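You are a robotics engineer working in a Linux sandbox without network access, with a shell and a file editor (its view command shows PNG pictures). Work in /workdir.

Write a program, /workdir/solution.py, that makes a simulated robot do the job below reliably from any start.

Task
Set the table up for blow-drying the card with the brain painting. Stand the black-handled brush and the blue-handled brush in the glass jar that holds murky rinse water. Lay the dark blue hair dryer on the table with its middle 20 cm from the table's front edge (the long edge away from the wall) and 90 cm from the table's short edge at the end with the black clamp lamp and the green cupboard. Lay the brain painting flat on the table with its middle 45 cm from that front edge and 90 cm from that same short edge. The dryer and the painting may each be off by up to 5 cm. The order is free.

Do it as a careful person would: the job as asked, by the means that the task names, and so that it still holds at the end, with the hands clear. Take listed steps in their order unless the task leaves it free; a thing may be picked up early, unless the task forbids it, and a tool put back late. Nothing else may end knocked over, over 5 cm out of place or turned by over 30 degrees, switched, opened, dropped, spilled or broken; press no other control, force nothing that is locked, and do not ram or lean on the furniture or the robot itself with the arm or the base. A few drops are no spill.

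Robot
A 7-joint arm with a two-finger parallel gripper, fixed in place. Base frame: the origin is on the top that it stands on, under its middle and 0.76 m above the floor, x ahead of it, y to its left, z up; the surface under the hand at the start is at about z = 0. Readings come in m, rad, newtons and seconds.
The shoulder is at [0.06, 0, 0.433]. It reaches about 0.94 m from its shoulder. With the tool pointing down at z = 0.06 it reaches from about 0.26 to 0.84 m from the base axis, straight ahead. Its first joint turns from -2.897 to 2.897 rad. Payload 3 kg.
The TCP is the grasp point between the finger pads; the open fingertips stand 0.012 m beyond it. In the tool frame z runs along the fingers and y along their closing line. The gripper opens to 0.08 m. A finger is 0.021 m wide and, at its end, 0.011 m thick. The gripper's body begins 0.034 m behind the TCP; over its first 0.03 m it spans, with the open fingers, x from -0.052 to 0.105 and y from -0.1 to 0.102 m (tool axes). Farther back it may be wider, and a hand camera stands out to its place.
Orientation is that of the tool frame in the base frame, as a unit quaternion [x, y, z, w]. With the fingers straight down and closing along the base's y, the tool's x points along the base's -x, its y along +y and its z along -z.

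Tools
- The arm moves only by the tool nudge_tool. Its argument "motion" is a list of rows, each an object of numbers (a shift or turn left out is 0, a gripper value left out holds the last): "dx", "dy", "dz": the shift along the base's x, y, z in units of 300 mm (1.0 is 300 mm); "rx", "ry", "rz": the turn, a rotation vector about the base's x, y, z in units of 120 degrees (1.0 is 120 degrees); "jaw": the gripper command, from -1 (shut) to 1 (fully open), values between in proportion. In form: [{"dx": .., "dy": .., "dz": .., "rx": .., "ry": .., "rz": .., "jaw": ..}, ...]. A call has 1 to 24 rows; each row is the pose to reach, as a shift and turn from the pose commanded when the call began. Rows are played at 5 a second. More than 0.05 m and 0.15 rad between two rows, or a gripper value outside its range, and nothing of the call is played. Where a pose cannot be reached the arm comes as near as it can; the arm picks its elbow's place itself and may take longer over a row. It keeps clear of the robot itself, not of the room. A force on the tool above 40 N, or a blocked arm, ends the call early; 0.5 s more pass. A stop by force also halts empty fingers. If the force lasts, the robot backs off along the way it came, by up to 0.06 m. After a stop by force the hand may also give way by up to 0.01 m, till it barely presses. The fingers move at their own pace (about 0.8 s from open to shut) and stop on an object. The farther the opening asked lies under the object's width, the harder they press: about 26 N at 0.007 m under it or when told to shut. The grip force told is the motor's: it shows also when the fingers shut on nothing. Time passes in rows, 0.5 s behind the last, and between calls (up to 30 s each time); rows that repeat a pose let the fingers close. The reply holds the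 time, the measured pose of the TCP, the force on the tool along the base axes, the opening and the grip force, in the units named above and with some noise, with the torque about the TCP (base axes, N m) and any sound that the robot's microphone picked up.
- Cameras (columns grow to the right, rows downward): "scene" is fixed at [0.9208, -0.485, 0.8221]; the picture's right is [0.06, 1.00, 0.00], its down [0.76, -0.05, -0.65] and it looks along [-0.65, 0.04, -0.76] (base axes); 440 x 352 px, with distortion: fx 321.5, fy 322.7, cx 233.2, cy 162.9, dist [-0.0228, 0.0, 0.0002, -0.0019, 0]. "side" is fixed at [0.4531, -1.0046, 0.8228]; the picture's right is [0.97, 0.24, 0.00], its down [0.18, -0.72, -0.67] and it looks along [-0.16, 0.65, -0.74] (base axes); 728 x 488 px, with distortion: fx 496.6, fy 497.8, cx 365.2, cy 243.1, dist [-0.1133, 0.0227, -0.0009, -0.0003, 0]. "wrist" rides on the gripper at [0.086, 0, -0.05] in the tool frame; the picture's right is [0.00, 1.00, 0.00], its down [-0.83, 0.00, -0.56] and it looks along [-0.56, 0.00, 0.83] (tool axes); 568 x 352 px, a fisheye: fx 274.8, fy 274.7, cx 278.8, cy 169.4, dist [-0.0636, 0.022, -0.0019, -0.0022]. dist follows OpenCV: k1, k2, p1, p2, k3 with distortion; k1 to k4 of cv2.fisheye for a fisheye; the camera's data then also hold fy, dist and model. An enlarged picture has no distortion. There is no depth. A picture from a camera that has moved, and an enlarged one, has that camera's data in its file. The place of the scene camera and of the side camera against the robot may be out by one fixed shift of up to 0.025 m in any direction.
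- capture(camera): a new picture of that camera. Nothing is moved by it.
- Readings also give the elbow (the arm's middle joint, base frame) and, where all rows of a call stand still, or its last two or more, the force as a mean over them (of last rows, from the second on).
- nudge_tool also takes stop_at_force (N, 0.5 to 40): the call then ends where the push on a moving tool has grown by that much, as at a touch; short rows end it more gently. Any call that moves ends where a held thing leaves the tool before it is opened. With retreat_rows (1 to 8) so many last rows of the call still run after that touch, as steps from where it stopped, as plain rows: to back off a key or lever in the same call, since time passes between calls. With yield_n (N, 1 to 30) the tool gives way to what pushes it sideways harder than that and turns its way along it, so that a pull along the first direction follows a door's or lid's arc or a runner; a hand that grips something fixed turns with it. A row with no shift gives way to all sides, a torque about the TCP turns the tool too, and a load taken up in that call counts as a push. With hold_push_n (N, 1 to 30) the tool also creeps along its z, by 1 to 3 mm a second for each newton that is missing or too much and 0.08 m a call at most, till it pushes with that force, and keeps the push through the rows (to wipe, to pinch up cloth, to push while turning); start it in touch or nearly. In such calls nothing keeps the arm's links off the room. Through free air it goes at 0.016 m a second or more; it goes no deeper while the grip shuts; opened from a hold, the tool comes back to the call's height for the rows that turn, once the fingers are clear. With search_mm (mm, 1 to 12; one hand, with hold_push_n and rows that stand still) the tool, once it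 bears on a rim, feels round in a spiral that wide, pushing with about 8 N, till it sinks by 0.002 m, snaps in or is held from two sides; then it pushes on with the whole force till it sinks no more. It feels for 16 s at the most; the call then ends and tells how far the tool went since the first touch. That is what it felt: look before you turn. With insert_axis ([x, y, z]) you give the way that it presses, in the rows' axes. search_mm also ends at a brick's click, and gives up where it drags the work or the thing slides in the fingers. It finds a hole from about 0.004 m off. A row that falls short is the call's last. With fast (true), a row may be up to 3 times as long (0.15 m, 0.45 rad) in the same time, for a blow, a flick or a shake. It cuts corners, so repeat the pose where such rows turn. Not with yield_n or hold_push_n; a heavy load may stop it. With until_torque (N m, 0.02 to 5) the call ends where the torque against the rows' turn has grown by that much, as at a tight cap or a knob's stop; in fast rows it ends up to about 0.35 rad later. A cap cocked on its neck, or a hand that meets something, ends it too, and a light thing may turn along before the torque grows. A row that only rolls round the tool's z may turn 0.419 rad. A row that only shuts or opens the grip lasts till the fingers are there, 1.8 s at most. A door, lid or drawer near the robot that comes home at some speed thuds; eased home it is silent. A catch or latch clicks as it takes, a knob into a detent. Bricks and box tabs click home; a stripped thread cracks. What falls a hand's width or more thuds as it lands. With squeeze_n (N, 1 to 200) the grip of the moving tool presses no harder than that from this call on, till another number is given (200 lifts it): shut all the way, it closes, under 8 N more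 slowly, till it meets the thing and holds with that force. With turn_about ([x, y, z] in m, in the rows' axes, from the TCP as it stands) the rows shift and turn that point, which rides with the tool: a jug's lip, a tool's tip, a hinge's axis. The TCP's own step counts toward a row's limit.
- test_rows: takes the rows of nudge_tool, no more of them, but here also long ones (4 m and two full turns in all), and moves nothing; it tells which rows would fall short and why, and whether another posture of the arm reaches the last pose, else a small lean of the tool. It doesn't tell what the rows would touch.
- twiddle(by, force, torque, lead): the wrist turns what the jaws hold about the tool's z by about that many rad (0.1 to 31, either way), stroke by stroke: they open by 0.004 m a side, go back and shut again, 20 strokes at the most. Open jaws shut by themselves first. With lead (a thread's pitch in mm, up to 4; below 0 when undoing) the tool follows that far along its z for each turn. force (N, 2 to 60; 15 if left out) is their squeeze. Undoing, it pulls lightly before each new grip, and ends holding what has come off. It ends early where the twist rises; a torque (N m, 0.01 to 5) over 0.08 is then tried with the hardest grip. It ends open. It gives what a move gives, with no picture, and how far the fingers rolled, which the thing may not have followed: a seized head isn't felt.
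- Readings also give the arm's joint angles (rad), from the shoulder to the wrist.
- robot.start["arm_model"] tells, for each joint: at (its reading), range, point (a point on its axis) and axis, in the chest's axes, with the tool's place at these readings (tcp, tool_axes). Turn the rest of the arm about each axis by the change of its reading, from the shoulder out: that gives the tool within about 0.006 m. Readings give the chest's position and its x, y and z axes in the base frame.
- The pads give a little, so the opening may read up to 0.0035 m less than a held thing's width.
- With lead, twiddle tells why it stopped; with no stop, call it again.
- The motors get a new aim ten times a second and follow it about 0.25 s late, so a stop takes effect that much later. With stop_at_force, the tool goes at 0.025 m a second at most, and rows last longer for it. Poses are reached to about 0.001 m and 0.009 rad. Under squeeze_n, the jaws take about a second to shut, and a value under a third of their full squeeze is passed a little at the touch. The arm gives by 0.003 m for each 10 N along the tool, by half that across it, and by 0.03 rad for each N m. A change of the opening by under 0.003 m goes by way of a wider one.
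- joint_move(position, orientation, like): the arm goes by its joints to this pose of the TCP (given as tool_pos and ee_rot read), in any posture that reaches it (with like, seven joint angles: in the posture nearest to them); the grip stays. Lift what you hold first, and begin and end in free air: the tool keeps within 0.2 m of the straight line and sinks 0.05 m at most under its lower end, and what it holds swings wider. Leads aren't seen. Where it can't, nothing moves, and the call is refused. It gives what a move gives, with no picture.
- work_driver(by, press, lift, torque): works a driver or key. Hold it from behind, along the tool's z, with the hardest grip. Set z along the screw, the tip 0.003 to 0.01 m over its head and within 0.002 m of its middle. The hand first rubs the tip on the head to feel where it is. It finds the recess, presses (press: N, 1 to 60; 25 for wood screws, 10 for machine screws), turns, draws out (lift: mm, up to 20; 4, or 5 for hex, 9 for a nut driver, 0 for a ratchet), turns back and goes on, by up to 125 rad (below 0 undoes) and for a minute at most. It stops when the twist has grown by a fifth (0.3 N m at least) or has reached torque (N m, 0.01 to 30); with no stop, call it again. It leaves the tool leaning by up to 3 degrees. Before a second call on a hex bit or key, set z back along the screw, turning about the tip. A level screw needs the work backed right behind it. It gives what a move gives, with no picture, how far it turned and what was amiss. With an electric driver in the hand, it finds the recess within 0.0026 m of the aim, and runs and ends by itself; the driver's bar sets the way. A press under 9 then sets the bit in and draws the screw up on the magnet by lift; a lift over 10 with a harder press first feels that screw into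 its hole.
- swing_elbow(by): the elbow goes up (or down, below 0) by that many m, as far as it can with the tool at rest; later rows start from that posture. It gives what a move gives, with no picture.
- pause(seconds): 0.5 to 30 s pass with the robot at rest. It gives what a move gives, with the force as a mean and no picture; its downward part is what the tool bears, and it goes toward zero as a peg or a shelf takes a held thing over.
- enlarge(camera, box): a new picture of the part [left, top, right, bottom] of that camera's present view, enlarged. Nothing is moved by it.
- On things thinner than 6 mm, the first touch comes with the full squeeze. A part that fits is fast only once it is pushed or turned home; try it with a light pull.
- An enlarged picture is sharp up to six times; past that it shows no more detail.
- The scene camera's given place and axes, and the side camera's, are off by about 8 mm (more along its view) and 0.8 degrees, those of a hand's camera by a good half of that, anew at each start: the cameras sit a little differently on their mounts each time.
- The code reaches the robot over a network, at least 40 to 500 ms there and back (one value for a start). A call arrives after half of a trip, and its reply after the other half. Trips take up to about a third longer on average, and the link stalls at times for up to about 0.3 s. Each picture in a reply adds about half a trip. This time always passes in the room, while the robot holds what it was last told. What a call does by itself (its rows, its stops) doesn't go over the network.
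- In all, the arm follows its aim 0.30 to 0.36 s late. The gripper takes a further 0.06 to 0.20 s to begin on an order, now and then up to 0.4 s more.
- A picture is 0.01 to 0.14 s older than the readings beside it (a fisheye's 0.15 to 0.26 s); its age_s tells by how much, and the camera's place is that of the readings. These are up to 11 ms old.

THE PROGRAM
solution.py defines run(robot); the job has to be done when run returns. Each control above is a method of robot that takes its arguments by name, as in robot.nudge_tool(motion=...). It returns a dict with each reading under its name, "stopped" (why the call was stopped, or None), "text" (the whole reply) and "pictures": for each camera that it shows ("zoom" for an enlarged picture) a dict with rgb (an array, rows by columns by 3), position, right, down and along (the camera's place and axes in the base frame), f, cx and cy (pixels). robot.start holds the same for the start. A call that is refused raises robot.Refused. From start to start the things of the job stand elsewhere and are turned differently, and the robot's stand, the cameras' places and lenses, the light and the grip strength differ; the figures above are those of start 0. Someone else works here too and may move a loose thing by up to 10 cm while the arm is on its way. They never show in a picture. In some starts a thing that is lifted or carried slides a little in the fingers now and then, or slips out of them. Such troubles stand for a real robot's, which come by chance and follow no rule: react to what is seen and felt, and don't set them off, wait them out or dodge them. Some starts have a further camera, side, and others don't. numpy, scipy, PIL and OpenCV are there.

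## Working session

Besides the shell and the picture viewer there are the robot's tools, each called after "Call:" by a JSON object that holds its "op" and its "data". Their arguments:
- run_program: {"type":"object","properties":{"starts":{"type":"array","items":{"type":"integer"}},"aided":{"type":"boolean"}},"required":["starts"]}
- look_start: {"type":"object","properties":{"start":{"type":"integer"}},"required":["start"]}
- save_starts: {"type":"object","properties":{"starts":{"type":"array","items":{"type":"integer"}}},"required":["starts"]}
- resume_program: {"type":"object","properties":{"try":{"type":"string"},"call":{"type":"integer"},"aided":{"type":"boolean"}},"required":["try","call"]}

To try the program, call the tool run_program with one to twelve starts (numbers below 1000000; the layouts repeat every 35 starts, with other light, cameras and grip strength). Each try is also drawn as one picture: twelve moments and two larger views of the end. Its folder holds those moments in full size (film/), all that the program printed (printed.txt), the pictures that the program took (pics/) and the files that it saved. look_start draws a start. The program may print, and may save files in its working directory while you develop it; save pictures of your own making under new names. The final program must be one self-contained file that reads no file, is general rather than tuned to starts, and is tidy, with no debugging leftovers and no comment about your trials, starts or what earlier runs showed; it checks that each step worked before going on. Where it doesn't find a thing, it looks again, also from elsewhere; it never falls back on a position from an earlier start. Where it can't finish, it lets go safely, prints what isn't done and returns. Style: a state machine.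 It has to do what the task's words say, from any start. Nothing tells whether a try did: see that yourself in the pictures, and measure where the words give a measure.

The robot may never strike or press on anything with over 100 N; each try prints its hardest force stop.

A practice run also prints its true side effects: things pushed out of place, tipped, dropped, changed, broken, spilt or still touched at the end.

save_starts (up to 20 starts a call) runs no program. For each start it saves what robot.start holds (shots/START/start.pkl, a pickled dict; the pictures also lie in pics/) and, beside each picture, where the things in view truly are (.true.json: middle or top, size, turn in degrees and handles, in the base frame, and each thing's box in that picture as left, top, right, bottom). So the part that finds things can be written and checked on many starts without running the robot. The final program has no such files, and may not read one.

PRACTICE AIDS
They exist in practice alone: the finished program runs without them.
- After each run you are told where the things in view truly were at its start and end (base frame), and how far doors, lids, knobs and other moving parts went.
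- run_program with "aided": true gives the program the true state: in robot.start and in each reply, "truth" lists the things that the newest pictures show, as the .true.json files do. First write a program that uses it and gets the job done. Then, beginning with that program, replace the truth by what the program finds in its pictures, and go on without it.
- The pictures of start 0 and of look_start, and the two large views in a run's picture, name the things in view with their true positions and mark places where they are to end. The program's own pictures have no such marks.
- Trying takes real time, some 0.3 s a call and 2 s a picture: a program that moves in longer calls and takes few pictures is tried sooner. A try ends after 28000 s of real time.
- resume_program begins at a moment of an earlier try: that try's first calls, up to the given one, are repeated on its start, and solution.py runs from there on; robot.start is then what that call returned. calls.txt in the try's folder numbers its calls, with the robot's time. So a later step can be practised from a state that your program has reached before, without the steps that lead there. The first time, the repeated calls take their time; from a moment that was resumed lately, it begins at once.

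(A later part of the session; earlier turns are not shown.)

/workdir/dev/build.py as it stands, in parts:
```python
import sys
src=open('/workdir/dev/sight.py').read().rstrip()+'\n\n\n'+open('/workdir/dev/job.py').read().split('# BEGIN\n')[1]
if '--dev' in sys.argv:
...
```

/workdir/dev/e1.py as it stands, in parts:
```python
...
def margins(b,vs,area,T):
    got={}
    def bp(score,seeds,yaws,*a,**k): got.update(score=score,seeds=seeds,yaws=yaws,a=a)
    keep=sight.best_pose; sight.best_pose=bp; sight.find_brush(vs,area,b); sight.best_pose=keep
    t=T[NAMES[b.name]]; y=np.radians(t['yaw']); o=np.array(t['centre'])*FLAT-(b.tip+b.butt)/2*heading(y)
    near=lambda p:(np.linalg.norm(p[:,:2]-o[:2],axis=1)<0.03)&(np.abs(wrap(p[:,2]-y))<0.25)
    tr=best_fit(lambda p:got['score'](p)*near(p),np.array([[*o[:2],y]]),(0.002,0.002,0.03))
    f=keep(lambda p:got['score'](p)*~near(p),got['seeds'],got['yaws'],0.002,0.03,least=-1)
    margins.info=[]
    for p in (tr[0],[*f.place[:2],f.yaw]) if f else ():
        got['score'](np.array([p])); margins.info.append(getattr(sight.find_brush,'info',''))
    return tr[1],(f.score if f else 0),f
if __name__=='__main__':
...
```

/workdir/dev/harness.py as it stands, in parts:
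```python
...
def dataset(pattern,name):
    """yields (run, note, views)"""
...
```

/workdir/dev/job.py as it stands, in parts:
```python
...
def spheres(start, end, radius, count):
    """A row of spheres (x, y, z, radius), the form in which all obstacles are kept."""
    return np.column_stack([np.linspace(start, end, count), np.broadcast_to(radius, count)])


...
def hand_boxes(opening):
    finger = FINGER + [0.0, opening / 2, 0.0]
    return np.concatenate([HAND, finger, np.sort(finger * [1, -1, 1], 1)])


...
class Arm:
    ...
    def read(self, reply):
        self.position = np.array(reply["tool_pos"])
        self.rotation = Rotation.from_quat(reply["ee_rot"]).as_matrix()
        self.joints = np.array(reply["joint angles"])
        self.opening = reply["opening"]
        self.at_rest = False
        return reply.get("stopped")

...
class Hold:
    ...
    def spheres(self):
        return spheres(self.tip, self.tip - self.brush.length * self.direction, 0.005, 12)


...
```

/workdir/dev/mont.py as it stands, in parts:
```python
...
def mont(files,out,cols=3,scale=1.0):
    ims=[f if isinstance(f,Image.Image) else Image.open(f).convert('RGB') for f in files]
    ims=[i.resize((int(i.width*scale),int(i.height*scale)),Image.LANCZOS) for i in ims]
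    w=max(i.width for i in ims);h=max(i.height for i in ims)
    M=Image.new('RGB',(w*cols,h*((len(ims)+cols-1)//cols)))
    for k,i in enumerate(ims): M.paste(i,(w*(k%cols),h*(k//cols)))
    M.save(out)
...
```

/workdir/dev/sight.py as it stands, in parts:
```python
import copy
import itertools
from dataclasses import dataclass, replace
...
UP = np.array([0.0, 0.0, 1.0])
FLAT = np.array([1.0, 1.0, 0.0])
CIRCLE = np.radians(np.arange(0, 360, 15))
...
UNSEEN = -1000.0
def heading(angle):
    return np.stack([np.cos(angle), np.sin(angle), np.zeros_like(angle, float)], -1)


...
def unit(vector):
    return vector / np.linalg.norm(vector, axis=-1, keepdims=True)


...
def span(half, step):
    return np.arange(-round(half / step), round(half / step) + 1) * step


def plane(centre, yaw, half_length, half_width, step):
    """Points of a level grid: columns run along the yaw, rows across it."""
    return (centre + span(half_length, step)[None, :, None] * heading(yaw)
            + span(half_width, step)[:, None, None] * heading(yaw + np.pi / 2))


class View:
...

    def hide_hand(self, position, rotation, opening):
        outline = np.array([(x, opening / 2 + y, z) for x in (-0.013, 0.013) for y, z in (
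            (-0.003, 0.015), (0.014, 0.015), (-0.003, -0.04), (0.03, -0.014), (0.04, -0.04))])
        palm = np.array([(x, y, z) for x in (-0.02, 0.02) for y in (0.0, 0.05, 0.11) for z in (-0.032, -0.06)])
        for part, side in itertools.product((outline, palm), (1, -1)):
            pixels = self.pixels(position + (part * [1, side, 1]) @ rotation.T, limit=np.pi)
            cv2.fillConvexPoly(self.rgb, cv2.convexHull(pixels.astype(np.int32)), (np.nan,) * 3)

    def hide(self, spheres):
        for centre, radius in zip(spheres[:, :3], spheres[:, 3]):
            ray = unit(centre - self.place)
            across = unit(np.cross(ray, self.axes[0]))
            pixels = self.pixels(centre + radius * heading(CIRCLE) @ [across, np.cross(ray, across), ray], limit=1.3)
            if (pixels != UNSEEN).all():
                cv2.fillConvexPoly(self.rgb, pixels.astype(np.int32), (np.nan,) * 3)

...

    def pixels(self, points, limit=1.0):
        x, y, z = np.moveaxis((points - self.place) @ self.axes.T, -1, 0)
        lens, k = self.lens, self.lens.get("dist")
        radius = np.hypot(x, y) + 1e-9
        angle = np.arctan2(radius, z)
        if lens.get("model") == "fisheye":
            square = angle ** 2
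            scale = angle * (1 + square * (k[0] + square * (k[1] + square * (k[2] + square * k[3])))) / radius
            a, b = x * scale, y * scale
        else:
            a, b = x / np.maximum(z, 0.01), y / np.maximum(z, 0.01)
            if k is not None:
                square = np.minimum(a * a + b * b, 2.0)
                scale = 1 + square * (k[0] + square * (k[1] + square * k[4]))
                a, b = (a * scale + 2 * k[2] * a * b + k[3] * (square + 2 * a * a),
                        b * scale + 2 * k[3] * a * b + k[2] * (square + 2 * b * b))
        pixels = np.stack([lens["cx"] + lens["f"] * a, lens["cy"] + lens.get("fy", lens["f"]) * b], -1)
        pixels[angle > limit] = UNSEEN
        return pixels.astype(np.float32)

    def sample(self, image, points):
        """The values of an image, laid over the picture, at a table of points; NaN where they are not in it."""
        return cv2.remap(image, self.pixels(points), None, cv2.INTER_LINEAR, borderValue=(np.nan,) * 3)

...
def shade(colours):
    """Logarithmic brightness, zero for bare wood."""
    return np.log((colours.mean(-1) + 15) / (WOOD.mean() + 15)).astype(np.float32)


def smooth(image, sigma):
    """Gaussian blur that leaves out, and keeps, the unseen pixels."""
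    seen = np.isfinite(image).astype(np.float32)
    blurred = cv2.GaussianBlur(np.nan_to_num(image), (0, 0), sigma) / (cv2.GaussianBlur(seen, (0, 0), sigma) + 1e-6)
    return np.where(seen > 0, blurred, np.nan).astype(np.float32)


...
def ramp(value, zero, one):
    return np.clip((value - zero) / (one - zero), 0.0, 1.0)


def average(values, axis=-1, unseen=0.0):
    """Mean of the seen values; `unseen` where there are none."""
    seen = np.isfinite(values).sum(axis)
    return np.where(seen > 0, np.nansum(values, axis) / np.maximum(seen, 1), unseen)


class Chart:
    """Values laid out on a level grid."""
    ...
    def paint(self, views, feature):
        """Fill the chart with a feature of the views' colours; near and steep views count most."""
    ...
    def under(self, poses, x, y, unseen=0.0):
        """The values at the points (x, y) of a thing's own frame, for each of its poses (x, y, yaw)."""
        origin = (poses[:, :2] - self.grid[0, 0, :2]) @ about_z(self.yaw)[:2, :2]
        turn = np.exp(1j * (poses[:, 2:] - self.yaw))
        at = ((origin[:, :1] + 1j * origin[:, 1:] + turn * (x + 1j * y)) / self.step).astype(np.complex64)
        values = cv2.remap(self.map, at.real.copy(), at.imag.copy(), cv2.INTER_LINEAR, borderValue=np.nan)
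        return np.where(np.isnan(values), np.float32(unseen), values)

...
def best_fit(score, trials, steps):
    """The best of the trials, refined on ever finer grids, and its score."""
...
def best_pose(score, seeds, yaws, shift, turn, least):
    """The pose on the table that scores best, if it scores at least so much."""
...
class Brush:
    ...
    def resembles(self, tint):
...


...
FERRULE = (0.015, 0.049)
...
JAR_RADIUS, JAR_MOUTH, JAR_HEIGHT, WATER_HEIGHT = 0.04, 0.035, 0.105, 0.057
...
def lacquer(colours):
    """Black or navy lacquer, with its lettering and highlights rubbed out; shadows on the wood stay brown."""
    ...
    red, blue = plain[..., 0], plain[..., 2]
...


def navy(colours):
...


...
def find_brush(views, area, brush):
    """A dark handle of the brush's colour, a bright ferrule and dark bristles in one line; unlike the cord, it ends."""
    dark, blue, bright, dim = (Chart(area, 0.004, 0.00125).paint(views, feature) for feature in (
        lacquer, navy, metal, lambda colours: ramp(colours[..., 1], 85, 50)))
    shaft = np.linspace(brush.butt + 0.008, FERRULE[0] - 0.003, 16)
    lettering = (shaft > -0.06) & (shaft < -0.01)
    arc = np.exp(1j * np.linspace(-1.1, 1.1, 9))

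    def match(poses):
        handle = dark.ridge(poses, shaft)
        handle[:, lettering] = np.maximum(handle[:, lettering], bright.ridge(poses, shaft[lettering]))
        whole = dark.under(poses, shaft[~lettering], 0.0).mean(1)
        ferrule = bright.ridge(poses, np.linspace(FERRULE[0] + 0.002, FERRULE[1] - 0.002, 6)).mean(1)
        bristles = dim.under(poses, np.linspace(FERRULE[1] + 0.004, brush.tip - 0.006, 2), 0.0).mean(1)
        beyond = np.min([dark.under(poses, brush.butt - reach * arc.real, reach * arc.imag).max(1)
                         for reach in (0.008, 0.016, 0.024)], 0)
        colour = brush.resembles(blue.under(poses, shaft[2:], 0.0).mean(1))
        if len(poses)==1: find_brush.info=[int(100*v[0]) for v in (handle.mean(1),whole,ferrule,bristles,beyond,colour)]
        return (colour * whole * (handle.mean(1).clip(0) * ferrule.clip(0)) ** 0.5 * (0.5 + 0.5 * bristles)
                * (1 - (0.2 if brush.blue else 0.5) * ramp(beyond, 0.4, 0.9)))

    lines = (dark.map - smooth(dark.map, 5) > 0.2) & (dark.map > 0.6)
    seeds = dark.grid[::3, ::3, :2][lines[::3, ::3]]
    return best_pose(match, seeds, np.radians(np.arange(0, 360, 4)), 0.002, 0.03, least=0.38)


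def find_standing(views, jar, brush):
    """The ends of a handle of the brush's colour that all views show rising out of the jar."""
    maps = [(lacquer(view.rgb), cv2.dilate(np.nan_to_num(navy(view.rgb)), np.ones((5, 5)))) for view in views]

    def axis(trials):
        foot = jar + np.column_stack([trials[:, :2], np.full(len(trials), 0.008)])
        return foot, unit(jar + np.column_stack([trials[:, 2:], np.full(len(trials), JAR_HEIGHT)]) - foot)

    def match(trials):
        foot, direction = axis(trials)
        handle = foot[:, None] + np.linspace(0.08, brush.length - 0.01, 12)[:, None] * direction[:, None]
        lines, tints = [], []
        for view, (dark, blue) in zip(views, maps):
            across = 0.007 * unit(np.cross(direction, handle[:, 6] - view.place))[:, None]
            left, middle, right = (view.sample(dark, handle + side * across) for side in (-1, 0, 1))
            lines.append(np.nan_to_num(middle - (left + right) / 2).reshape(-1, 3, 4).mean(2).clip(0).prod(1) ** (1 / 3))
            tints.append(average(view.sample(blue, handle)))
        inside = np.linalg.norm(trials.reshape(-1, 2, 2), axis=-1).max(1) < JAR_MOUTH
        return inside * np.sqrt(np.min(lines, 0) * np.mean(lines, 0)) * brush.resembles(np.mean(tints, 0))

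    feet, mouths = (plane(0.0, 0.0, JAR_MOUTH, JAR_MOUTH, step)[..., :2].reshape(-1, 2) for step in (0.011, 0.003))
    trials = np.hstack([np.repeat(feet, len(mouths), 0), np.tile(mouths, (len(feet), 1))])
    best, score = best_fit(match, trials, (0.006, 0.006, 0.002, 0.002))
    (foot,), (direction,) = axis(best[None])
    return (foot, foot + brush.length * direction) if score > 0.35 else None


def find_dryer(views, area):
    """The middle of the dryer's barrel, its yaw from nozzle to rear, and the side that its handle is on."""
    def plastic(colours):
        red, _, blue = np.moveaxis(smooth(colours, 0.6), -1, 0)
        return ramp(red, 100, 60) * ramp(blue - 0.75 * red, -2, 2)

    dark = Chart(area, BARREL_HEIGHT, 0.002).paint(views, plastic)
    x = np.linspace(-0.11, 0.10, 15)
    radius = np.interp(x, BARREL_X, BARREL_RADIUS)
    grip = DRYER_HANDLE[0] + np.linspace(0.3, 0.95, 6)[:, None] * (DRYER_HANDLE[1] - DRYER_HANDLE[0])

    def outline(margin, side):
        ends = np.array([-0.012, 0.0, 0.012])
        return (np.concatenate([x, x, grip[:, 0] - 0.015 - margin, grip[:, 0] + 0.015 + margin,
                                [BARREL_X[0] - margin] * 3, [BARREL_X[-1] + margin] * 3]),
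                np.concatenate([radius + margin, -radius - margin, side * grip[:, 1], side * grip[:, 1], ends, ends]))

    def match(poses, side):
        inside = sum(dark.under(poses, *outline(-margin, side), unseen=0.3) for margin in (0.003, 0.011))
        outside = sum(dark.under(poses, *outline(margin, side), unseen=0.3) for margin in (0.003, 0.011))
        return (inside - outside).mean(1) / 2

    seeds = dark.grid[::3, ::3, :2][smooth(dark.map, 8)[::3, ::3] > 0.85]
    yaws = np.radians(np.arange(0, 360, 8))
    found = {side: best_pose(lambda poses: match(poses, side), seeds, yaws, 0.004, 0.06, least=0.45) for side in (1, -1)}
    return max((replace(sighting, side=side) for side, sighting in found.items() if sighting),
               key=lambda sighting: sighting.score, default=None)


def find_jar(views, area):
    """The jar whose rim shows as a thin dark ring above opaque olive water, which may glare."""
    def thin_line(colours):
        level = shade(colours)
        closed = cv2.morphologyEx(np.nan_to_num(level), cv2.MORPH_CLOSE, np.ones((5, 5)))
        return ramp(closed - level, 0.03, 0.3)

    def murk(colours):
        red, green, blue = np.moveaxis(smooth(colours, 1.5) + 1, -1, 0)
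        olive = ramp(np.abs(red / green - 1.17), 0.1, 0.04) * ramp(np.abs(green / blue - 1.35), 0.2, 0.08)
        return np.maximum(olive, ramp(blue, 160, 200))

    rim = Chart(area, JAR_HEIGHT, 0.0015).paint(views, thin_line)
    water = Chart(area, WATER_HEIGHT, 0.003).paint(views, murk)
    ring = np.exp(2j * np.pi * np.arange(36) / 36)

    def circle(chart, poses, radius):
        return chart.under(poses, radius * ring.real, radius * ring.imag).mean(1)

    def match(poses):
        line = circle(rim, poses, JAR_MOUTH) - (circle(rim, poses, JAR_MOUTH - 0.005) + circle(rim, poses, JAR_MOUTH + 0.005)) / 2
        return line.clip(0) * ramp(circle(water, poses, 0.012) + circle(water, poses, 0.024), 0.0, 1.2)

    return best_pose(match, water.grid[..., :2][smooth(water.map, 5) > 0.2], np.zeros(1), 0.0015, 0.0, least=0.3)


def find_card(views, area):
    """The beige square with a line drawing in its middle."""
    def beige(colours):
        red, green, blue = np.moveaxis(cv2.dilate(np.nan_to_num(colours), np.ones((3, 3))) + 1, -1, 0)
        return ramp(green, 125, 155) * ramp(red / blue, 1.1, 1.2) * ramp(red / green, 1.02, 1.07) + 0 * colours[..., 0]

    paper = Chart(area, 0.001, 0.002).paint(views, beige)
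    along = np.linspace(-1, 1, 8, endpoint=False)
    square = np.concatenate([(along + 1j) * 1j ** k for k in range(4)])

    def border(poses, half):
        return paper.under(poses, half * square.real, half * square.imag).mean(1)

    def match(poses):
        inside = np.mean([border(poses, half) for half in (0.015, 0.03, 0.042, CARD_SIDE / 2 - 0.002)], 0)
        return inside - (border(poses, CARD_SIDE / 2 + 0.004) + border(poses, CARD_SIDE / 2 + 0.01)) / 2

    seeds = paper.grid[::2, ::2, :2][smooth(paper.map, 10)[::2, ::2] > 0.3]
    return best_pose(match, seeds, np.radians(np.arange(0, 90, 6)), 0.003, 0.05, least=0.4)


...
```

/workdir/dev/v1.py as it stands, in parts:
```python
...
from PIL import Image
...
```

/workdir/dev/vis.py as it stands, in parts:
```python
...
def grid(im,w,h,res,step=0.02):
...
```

View /workdir/tmp/a.png

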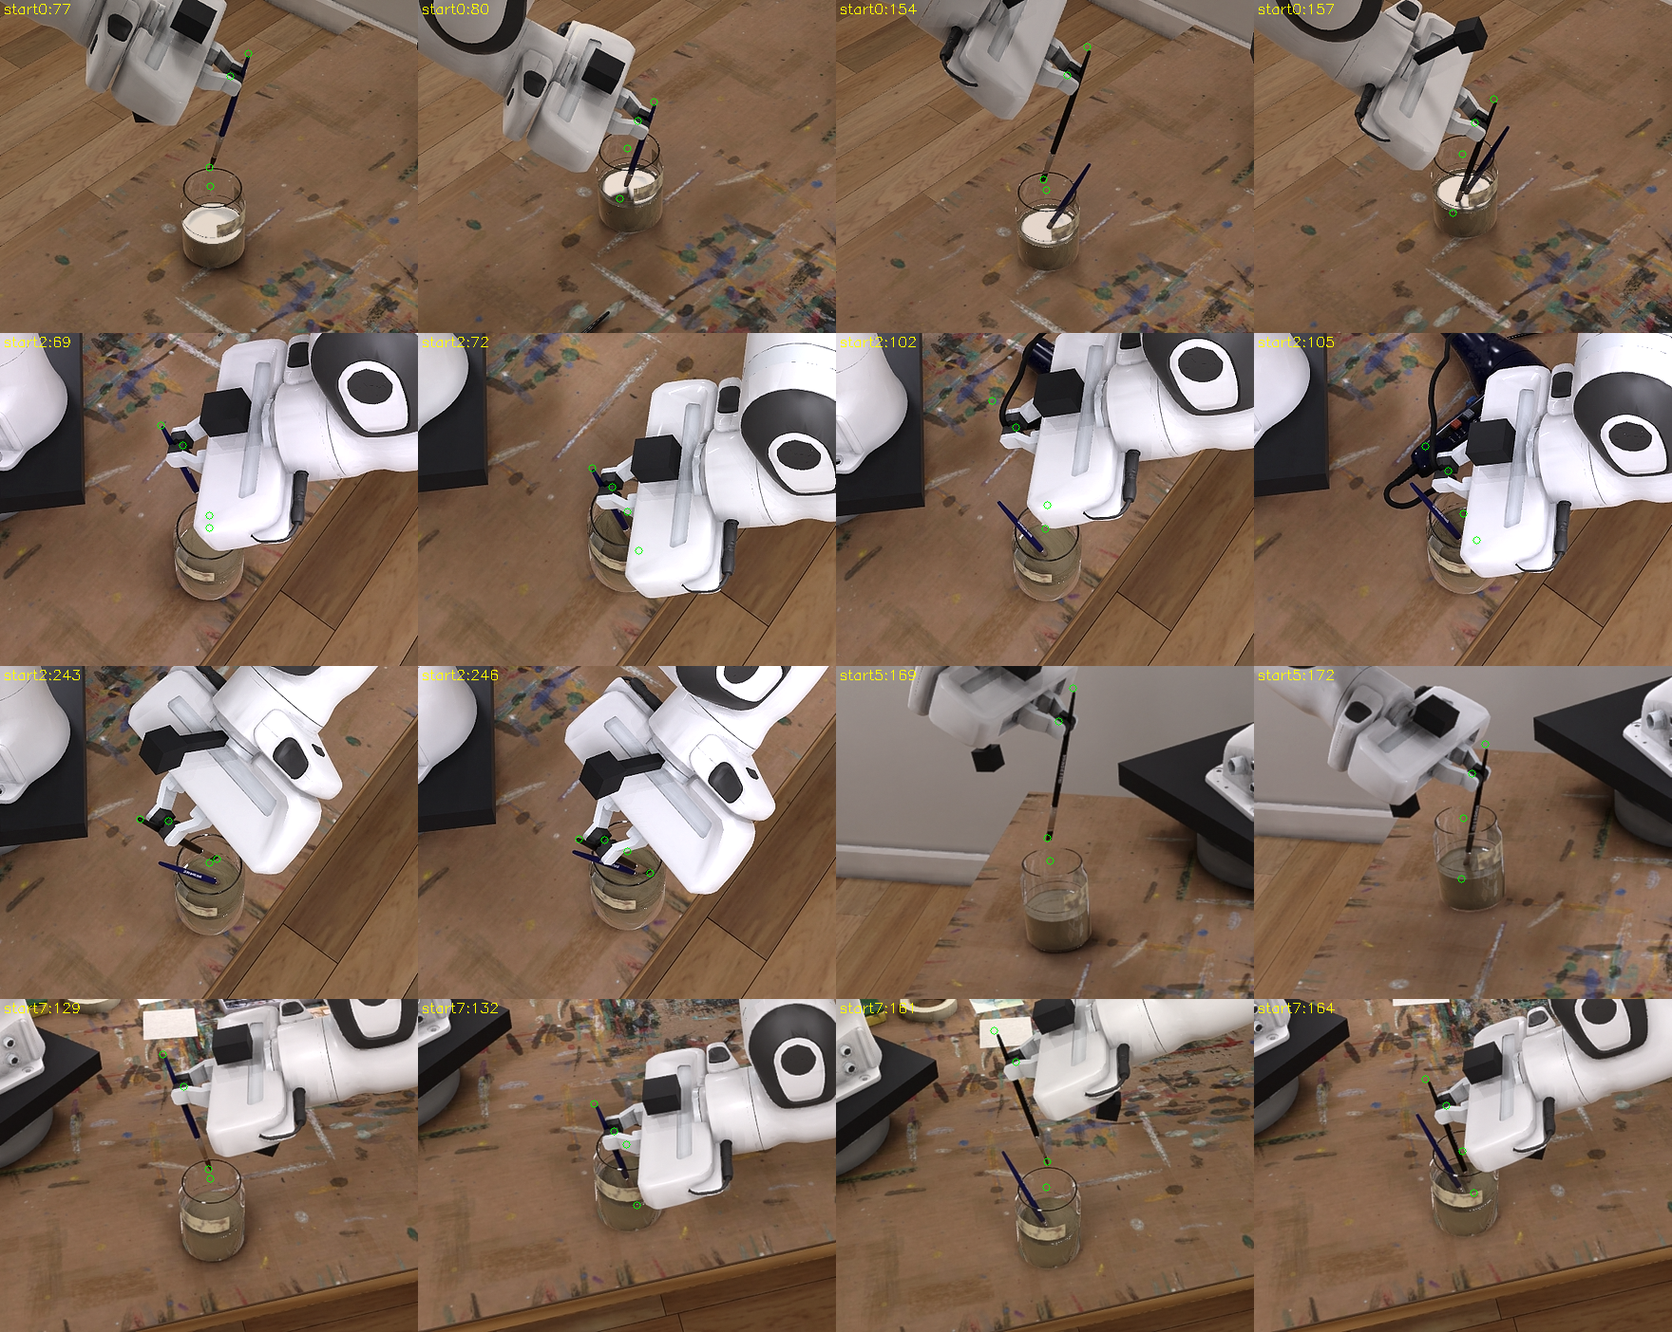

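```bash
cd /workdir/dev; cat > j1.py <<'E'
import sight
from v1 import *
def margins(vs,area,c):
    got={}
    def bp(score,seeds,yaws,*a,**k): got.update(score=score,seeds=seeds,yaws=yaws,a=a)
    keep=sight.best_pose; sight.best_pose=bp; sight.find_jar(vs,area); sight.best_pose=keep
    near=lambda p:(np.linalg.norm(p[:,:2]-c[:2],axis=1)<0.012)
    tr=best_fit(lambda p:got['score'](p)*near(p),np.array([[*c[:2],0]]),(0.002,0.002,0))
    f=keep(lambda p:got['score'](p)*~near(p),got['seeds'],got['yaws'],0.0015,0.0,least=-1)
    return tr[1],(f.score if f else 0),np.linalg.norm(tr[0][:2]-c[:2])*1000
if __name__=='__main__':
    out=[]
    for run,n,vs in harness.dataset(sys.argv[1],'find_jar'):
        if len(sys.argv)>2 and len(vs)!=int(sys.argv[2]): continue
        out.append('%s:%d n%d %.2f/%.2f e%d'%(run.split('start')[1],n['call'],len(vs),*margins(vs,n['area'],np.array(n['truth']['rinse water jar']['centre']))))
    print(' | '.join(out))
E
python3 j1.py '011*'
```

```text
0:54 n10 0.77/0.19 e2 | 0:61 n2 0.75/0.20 e1 | 0:77 n1 0.71/0.17 e1 | 0:80 n1 0.31/0.19 e1 | 0:92 n2 0.67/0.13 e1 | 0:132 n10 0.73/0.15 e1 | 0:139 n2 0.54/0.10 e1 | 0:154 n1 0.40/0.12 e1 | 0:157 n1 0.14/0.10 e0 | 0:170 n2 0.62/0.09 e0 | 0:227 n10 0.69/0.14 e0 | 0:234 n2 0.60/0.11 e0 | 2:46 n10 0.62/0.29 e0 | 2:53 n2 0.63/0.06 e1 | 2:69 n1 0.47/0.22 e0 | 2:72 n1 0.32/0.21 e0 | 2:86 n2 0.62/0.10 e1 | 2:102 n1 0.51/0.34 e0 | 2:105 n1 0.17/0.24 e0 | 2:119 n2 0.56/0.14 e1 | 2:144 n10 0.37/0.14 e0 | 2:151 n2 0.70/0.14 e0 | 2:221 n10 0.68/0.16 e1 | 2:229 n2 0.76/0.11 e0 | 2:243 n1 0.51/0.34 e0 | 2:246 n1 0.30/0.36 e0 | 2:258 n2 0.66/0.11 e0 | 2:280 n10 0.23/0.14 e0 | 5:54 n10 0.87/0.32 e1 | 5:62 n2 0.70/0.22 e0 | 5:99 n10 0.81/0.36 e1 | 5:107 n2 0.65/0.21 e0 | 5:145 n10 0.85/0.38 e1 | 5:153 n2 0.63/0.21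 e0 | 5:169 n1 0.33/0.06 e3 | 5:172 n1 0.22/0.13 e3 | 5:186 n2 0.54/0.13 e1 | 5:217 n10 0.83/0.21 e1 | 5:224 n2 0.65/0.15 e0 | 5:259 n14 0.84/0.15 e1 | 5:266 n2 0.62/0.11 e1 | 5:292 n10 0.77/0.20 e1 | 5:300 n2 0.67/0.16 e0 | 7:55 n10 0.83/0.18 e1 | 7:63 n2 0.73/0.17 e1 | 7:102 n10 0.84/0.17 e2 | 7:111 n2 0.70/0.21 e1 | 7:129 n1 0.82/0.23 e1 | 7:132 n1 0.30/0.23 e2 | 7:145 n2 0.54/0.11 e0 | 7:161 n1 0.71/0.29 e1 | 7:164 n1 0.26/0.28 e1 | 7:177 n2 0.56/0.12 e0 | 7:234 n10 0.75/0.16 e1 | 7:243 n2 0.56/0.10 e1
```

```bash
cd /workdir/dev; cp sight.py ../tmp/sight_v3.py; cp job.py ../tmp/job_v3.py; python3 - <<'E'
s=open('sight.py').read()
def rep(a,b,n=1):
    global s
    assert s.count(a)==n,(a,s.count(a))
    s=s.replace(a,b)
a=s.index("    def hide_hand(self"); b=s.index("    def pixels(self")
s=s[:a]+'''    def hide(self, points, limit=1.3):
        """Blank out the convex hull of the points."""
        pixels = self.pixels(points, limit)
        if (pixels != UNSEEN).all():
            cv2.fillConvexPoly(self.rgb, cv2.convexHull(pixels.astype(np.int32)), (np.nan,) * 3)

    def hide_own_hand(self, position, rotation, opening):
        outline = np.array([(x, opening / 2 + y, z) for x in (-0.013, 0.013) for y, z in (
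            (-0.003, 0.015), (0.014, 0.015), (-0.003, -0.04), (0.03, -0.014), (0.04, -0.04))])
        palm = np.array([(x, y, z) for x in (-0.02, 0.02) for y in (0.0, 0.05, 0.11) for z in (-0.032, -0.06)])
        for part, side in itertools.product((outline, palm), (1, -1)):
            self.hide(position + (part * [1, side, 1]) @ rotation.T, limit=np.pi)

    def hide_spheres(self, spheres):
        for centre, radius in zip(spheres[:, :3], spheres[:, 3]):
            ray = unit(centre - self.place)
            across = unit(np.cross(ray, self.axes[0]))
            self.hide(centre + radius * heading(CIRCLE) @ [across, np.cross(ray, across), ray])

'''+s[b:]
rep("import copy\n","")
rep('''        return (colour * whole * (handle.mean(1).clip(0) * ferrule.clip(0)) ** 0.5 * (0.5 + 0.5 * bristles)
                * (1 - (0.2 if brush.blue else 0.5) * ramp(beyond, 0.4, 0.9)))''','''        return (colour * whole * handle.mean(1).clip(0) ** 0.8 * ferrule.clip(0) ** 0.5 * (0.5 + 0.5 * bristles)
                * (1 - (0.2 if brush.blue else 0.6) * ramp(beyond, 0.25, 0.6)))''')
rep('''        beyond = np.min([dark.under(poses, brush.butt - reach * arc.real, reach * arc.imag).max(1)
                         for reach in (0.008, 0.016, 0.024)], 0)''','''        beyond = np.min([np.ptp(dark.under(poses, brush.butt - reach * arc.real, reach * arc.imag), 1)
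                         for reach in (0.01, 0.018, 0.026)], 0)''')
rep("least=0.38","least=0.42")
a=s.index("def find_standing"); b=s.index("def find_dryer")
s=s[:a]+'''def handle_in(view, dark, handles):
    """How much each row of 12 points in space is, all along, a thin line in the view's dark image."""
    across = 0.007 * unit(np.cross(handles[:, -1] - handles[:, 0], handles[:, 0] - view.place))[:, None]
    left, middle, right = (view.sample(dark, handles + side * across) for side in (-1, 0, 1))
    return np.nan_to_num(middle - (left + right) / 2).reshape(-1, 3, 4).mean(2).clip(0).prod(1) ** (1 / 3)


def find_held(view, grip, axes, length):
    """How far a handle that leaves the fingers at the grip has swung from the first axis towards the second."""
    dark = lacquer(view.rgb)

    def match(trials):
        swing, offset = trials.T
        direction = heading(swing)[:, None, :2] @ axes
        handles = grip + offset[:, None, None] * axes[1] + np.linspace(0.02, length, 12)[:, None] * direction
        return handle_in(view, dark, handles) * (np.abs(offset) < 0.008) * (1 - 0.3 * np.abs(swing))

    trials = np.array(list(itertools.product(span(1.2, 0.02), span(0.006, 0.002))))
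    (swing, _), score = best_fit(match, trials, (0.01, 0.001))
    return swing if score > 0.4 else None


def find_standing(views, jar, brush):
    """The ends of a handle of the brush's colour that all views show rising out of the jar."""
    maps = [(view, lacquer(view.rgb), cv2.dilate(np.nan_to_num(navy(view.rgb)), np.ones((5, 5)))) for view in views]

    def axis(trials):
        foot = jar + np.column_stack([trials[:, :2], np.full(len(trials), 0.008)])
        return foot, unit(jar + np.column_stack([trials[:, 2:], np.full(len(trials), JAR_HEIGHT)]) - foot)

    def match(trials):
        foot, direction = axis(trials)
        handles = foot[:, None] + np.linspace(0.08, brush.length - 0.01, 12)[:, None] * direction[:, None]
        lines = [handle_in(view, dark, handles) for view, dark, _ in maps]
        tint = np.mean([average(view.sample(blue, handles)) for view, _, blue in maps], 0)
        inside = np.linalg.norm(trials.reshape(-1, 2, 2), axis=-1).max(1) < JAR_MOUTH
        return inside * np.sqrt(np.min(lines, 0) * np.mean(lines, 0)) * brush.resembles(tint)

    feet, mouths = (plane(0.0, 0.0, JAR_MOUTH, JAR_MOUTH, step)[..., :2].reshape(-1, 2) for step in (0.011, 0.003))
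    trials = np.hstack([np.repeat(feet, len(mouths), 0), np.tile(mouths, (len(feet), 1))])
    best, score = best_fit(match, trials, (0.006, 0.006, 0.002, 0.002))
    (foot,), (direction,) = axis(best[None])
    return (foot, foot + brush.length * direction) if score > 0.38 else None


'''+s[b:]
rep('''        return ramp(closed - level, 0.03, 0.3)
''','''        return ramp(closed - level, 0.03, 0.3)
''')
rep('''    def circle(chart, poses, radius):
        return chart.under(poses, radius * ring.real, radius * ring.imag).mean(1)
''','''    def circle(chart, poses, radius):
        values = chart.under(poses, radius * ring.real, radius * ring.imag, np.nan)
        return np.nansum(values, 1) / np.maximum(np.isfinite(values).sum(1), 0.6 * len(ring))
''')
open('sight.py','w').write(s)
E
cat > h2.py <<'E'
import sight,job
from j1 import *
for k,(run,n,vs) in enumerate(harness.dataset(sys.argv[1],'hold')):
    v=vs[0]; p,R=n['hand']; name,tip,d=n['hold']; b=B[name]
    fits=[]; bf=sight.best_fit
    def g(*a):
        r=bf(*a); fits.append(r); return r
    sight.best_fit=g
    pinch=np.array([0,0,0.009]); ahead=np.linalg.norm(tip-pinch)
    r=find_held(v,p+R@pinch,np.array([R@d,np.cross(R[:,1],R@d)]),ahead-b.tip+FERRULE[0])
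    sight.best_fit=bf
    c=np.array(n['truth']['rinse water jar']['centre']); area=(c*FLAT,0,.16,.16)
    m0=margins(vs,area,c)
    for box in job.hand_boxes(0.006): v.hide(p+np.array(list(itertools.product(*box.T)))@R.T)
    print(run[4:],n['call'],'swing %.0f off %.1f score %.2f'%(np.degrees(fits[0][0][0]),fits[0][0][1]*1000,fits[0][1]),'jar %.2f/%.2f %d'%m0,'-> %.2f/%.2f %d'%margins(vs,area,c))
E
python3 h2.py '011*'
```

```text
start0 77 swing 0 off -2.4 score 1.00 jar 0.73/0.21 1 -> 0.73/0.21 1
start0 80 swing 5 off -6.0 score 0.88 jar 0.29/0.20 1 -> 0.41/0.20 1
start0 154 swing 0 off 3.0 score 1.00 jar 0.39/0.11 1 -> 0.39/0.11 1
start0 157 swing 1 off 4.4 score 0.75 jar 0.14/0.10 1 -> 0.20/0.15 1
start2 69 swing 0 off 0.0 score 0.63 jar 0.46/0.24 0 -> 0.31/0.40 1
start2 72 swing -22 off -7.8 score 0.32 jar 0.30/0.21 0 -> 0.28/0.29 0
start2 102 swing -69 off -6.0 score 0.00 jar 0.52/0.37 0 -> 0.71/0.43 0
start2 105 swing -20 off -5.1 score 0.30 jar 0.19/0.26 0 -> 0.05/0.10 0
start2 243 swing -69 off -6.0 score 0.00 jar 0.52/0.35 1 -> 0.65/0.35 0
start2 246 swing 6 off -2.9 score 0.33 jar 0.31/0.34 1 -> 0.49/0.46 1
start5 169 swing 0 off -1.0 score 1.00 jar 0.33/0.06 3 -> 0.33/0.06 3
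start5 172 swing 0 off -1.0 score 1.00 jar 0.22/0.13 3 -> 0.22/0.13 3
start7 129 swing 0 off 2.0 score 0.91 jar 0.82/0.23 1 -> 0.81/0.23 1
start7 132 swing -4 off 4.9 score 0.76 jar 0.29/0.23 2 -> 0.32/0.31 1
start7 161 swing 0 off 0.5 score 0.91 jar 0.71/0.25 1 -> 0.71/0.25 1
start7 164 swing 0 off 0.2 score 0.90 jar 0.26/0.29 1 -> 0.29/0.37 1
```

```bash
cd /workdir/dev; cat > j2.py <<'E'
import sight,job
from v1 import *
def murk(colours):
    red, green, blue = np.moveaxis(smooth(colours, 1.5) + 1, -1, 0)
    olive = ramp(np.abs(red / green - 1.17), 0.1, 0.04) * ramp(np.abs(green / blue - 1.35), 0.2, 0.08)
    return np.maximum(olive, ramp(blue, 160, 200))
out=[]
for k,(run,n,vs) in enumerate(harness.dataset(sys.argv[1],'hold')):
    v=vs[0]; c=np.array(n['truth']['rinse water jar']['centre'])*FLAT; area=(c,0,.16,.16)
    got={}
    def bp(score,seeds,yaws,*a,**k): got.update(score=score,seeds=seeds,yaws=yaws,a=a)
    keep=sight.best_pose; sight.best_pose=bp; sight.find_jar(vs,area); sight.best_pose=keep
    near=lambda p:(np.linalg.norm(p[:,:2]-c[:2],axis=1)<0.012)
    f=keep(lambda p:got['score'](p)*~near(p),got['seeds'],got['yaws'],0.0015,0.0,least=-1)
    x=np.nan_to_num(v.rgb).clip(0,255).astype('u1').copy()
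    for q in v.pixels(f.place+0.105*UP+0.035*heading(CIRCLE)): x[int(q[1])%x.shape[0],int(q[0])%x.shape[1]]=(255,0,0)
    m=np.repeat(murk(v.rgb)[...,None]*255,3,2).astype('u1')
    u,w=v.pixels(c[None]+0.05*UP)[0].astype(int)
    cut=lambda a:np.pad(a,((100,100),(100,100),(0,0)))[w+100-75:w+100+75,u+100-55:u+100+55]
    out.append(Image.fromarray(np.hstack([cut(x),cut(m)])))
mont.mont(out[:16],'/workdir/tmp/a.png',4,2)
E
python3 j2.py '011*'
```

```text
(no output)
```

View /workdir/tmp/a.png

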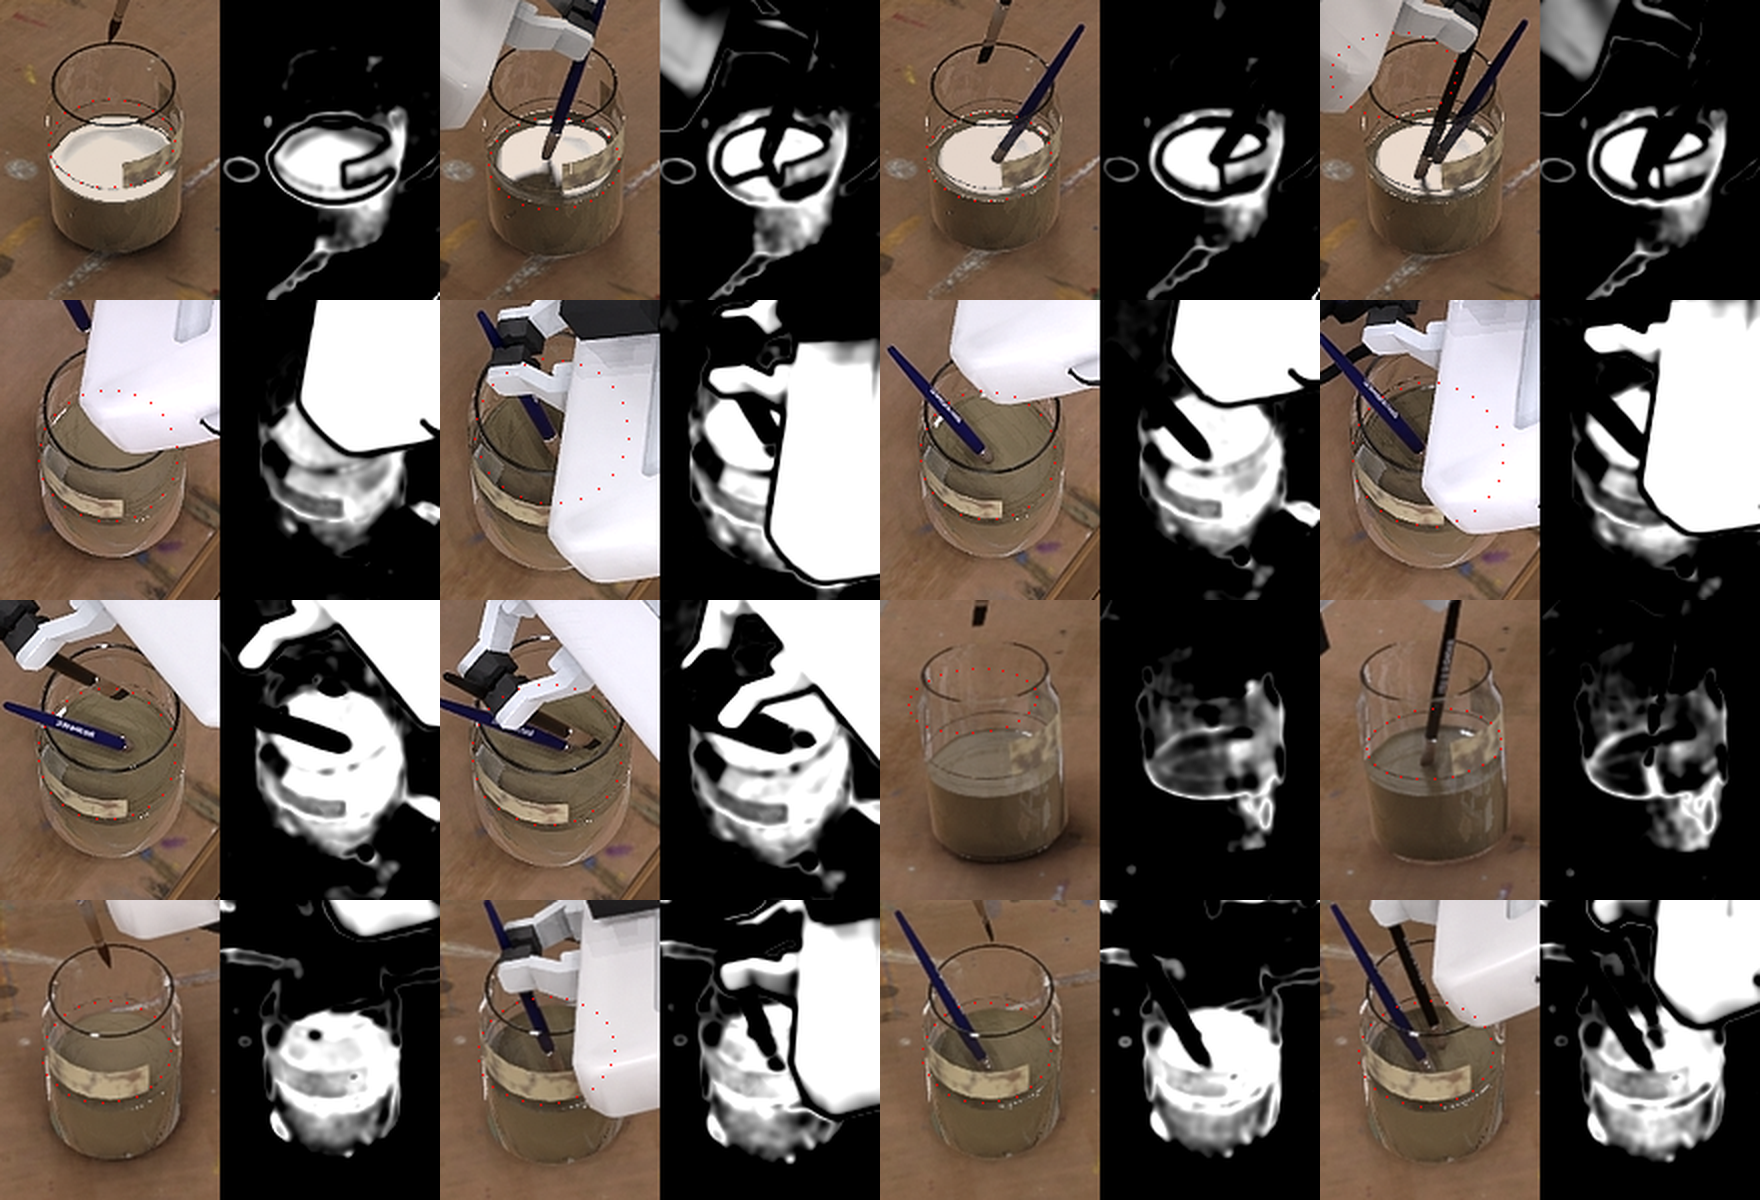

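```bash
cd /workdir/dev; python3 - <<'E'
s=open('sight.py').read()
a=s.index("def find_jar"); b=s.index("def find_card")
s=s[:a]+'''def find_jar(views, area):
    """The jar whose rim shows as a thin dark ring above opaque olive water, which may glare."""
    def thin_line(colours):
        level = shade(colours)
        closed = cv2.morphologyEx(np.nan_to_num(level), cv2.MORPH_CLOSE, np.ones((5, 5)))
        return ramp(closed - level, 0.03, 0.3)

    def murk(colours):
        red, green, blue = np.moveaxis(colours + 1, -1, 0)
        return ramp(red / green, 1.29, 1.22) * ramp(green / blue, 1.0, 1.06)

    rim = Chart(area, JAR_HEIGHT, 0.0015).paint(views, thin_line)
    surface, bottom = (Chart(area, height, 0.003).paint(views, murk) for height in (WATER_HEIGHT, 0.015))
    ring = np.exp(2j * np.pi * np.arange(36) / 36)

    def circle(chart, poses, radius):
        values = chart.under(poses, radius * ring.real, radius * ring.imag, np.nan)
        return np.nansum(values, 1) / np.maximum(np.isfinite(values).sum(1), 0.7 * len(ring))

    def match(poses):
        within, on, beyond = (circle(rim, poses, JAR_MOUTH + offset) for offset in (-0.005, 0.0, 0.005))
        top, base = (circle(chart, poses, 0.012) + circle(chart, poses, 0.024) for chart in (surface, bottom))
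        if len(poses)==1: find_jar.info=[int(100*v[0]) for v in (on,within,beyond,top/2,base/2)]
        return (on - (within + beyond) / 2).clip(0) * ramp(top, 0.0, 1.2) * ramp(base, -0.2, 1.0)

    return best_pose(match, surface.grid[..., :2][smooth(surface.map, 5) > 0.4], np.zeros(1), 0.0015, 0.0, least=0.3)


'''+s[b:]
s=s.replace("return swing if score > 0.4 else None","return swing if score > 0.6 else None")
open('sight.py','w').write(s)
s=open('j1.py').read()
s=s.replace("    return tr[1],(f","""    margins.info=[]
    for p in (tr[0],[*f.place[:2],0]) if f else ():
        got['score'](np.array([p])); margins.info.append(sight.find_jar.info)
    return tr[1],(f""")
open('j1.py','w').write(s)
s=open('h2.py').read()
s=s.replace("%margins(vs,area,c))","%margins(vs,area,c),margins.info)")
open('h2.py','w').write(s)
E
python3 h2.py '011*' | cut -d' ' -f1,2,9-; python3 j1.py '011*' 10;  python3 j1.py '011*' 2
```

```text
start0 77 jar 0.87/0.24 1 -> 0.87/0.24 1 [[97, 9, 12, 89, 84], [45, 15, 9, 69, 33]]
start0 80 jar 0.49/0.21 1 -> 0.62/0.26 1 [[87, 29, 19, 80, 82], [45, 21, 17, 71, 54]]
start0 154 jar 0.65/0.14 1 -> 0.65/0.14 1 [[92, 39, 13, 79, 75], [31, 17, 16, 60, 75]]
start0 157 jar 0.40/0.21 1 -> 0.54/0.26 1 [[90, 44, 27, 83, 74], [45, 15, 24, 75, 57]]
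start2 69 jar 0.46/0.27 0 -> 0.34/0.37 1 [[51, 7, 6, 46, 91], [54, 21, 13, 85, 56]]
start2 72 jar 0.21/0.14 0 -> 0.24/0.19 0 [[37, 5, 7, 47, 50], [30, 12, 11, 60, 50]]
start2 102 jar 0.52/0.37 0 -> 0.61/0.43 0 [[78, 18, 15, 86, 94], [65, 26, 18, 89, 69]]
start2 105 jar 0.10/0.22 0 -> 0.08/0.21 1 [[38, 13, 13, 28, 28], [42, 20, 16, 51, 52]]
start2 243 jar 0.52/0.35 1 -> 0.66/0.35 0 [[87, 21, 21, 89, 88], [55, 21, 19, 92, 69]]
start2 246 jar 0.32/0.34 1 -> 0.42/0.46 1 [[58, 12, 19, 79, 88], [58, 17, 8, 92, 67]]
start5 169 jar 0.56/0.10 3 -> 0.56/0.10 3 [[66, 6, 3, 94, 44], [14, 5, 3, 63, 95]]
start5 172 jar 0.60/0.12 3 -> 0.60/0.16 3 [[72, 17, 7, 89, 54], [31, 14, 13, 55, 89]]
start7 129 jar 0.82/0.14 1 -> 0.81/0.14 1 [[92, 13, 8, 99, 94], [34, 12, 10, 80, 27]]
start7 132 jar 0.34/0.16 2 -> 0.29/0.19 1 [[40, 11, 12, 64, 79], [41, 20, 9, 77, 32]]
start7 161 jar 0.71/0.18 1 -> 0.71/0.18 1 [[90, 25, 14, 83, 96], [39, 15, 14, 90, 34]]
start7 164 jar 0.29/0.22 1 -> 0.31/0.27 1 [[58, 34, 22, 73, 95], [51, 17, 13, 88, 35]]
0:54 n10 0.77/0.24 e2 | 0:132 n10 0.73/0.24 e1 | 0:227 n10 0.69/0.30 e0 | 2:46 n10 0.72/0.29 e0 | 2:144 n10 0.70/0.27 e0 | 2:221 n10 0.80/0.27 e1 | 2:280 n10 0.59/0.35 e0 | 5:54 n10 0.87/0.32 e1 | 5:99 n10 0.81/0.36 e1 | 5:145 n10 0.85/0.38 e1 | 5:217 n10 0.83/0.26 e1 | 5:292 n10 0.77/0.29 e1 | 7:55 n10 0.83/0.27 e1 | 7:102 n10 0.84/0.27 e2 | 7:234 n10 0.75/0.32 e1
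0:61 n2 0.75/0.21 e1 | 0:92 n2 0.67/0.14 e1 | 0:139 n2 0.54/0.17 e1 | 0:170 n2 0.62/0.17 e0 | 0:234 n2 0.60/0.17 e0 | 2:53 n2 0.63/0.06 e1 | 2:86 n2 0.62/0.10 e1 | 2:119 n2 0.56/0.14 e1 | 2:151 n2 0.70/0.16 e0 | 2:229 n2 0.76/0.16 e0 | 2:258 n2 0.66/0.13 e0 | 5:62 n2 0.70/0.22 e0 | 5:107 n2 0.65/0.21 e0 | 5:153 n2 0.63/0.21 e0 | 5:186 n2 0.54/0.13 e1 | 5:224 n2 0.65/0.15 e0 | 5:266 n2 0.62/0.11 e1 | 5:300 n2 0.67/0.16 e0 | 7:63 n2 0.73/0.17 e1 | 7:111 n2 0.70/0.21 e1 | 7:145 n2 0.54/0.12 e0 | 7:177 n2 0.56/0.12 e0 | 7:243 n2 0.56/0.13 e1
```

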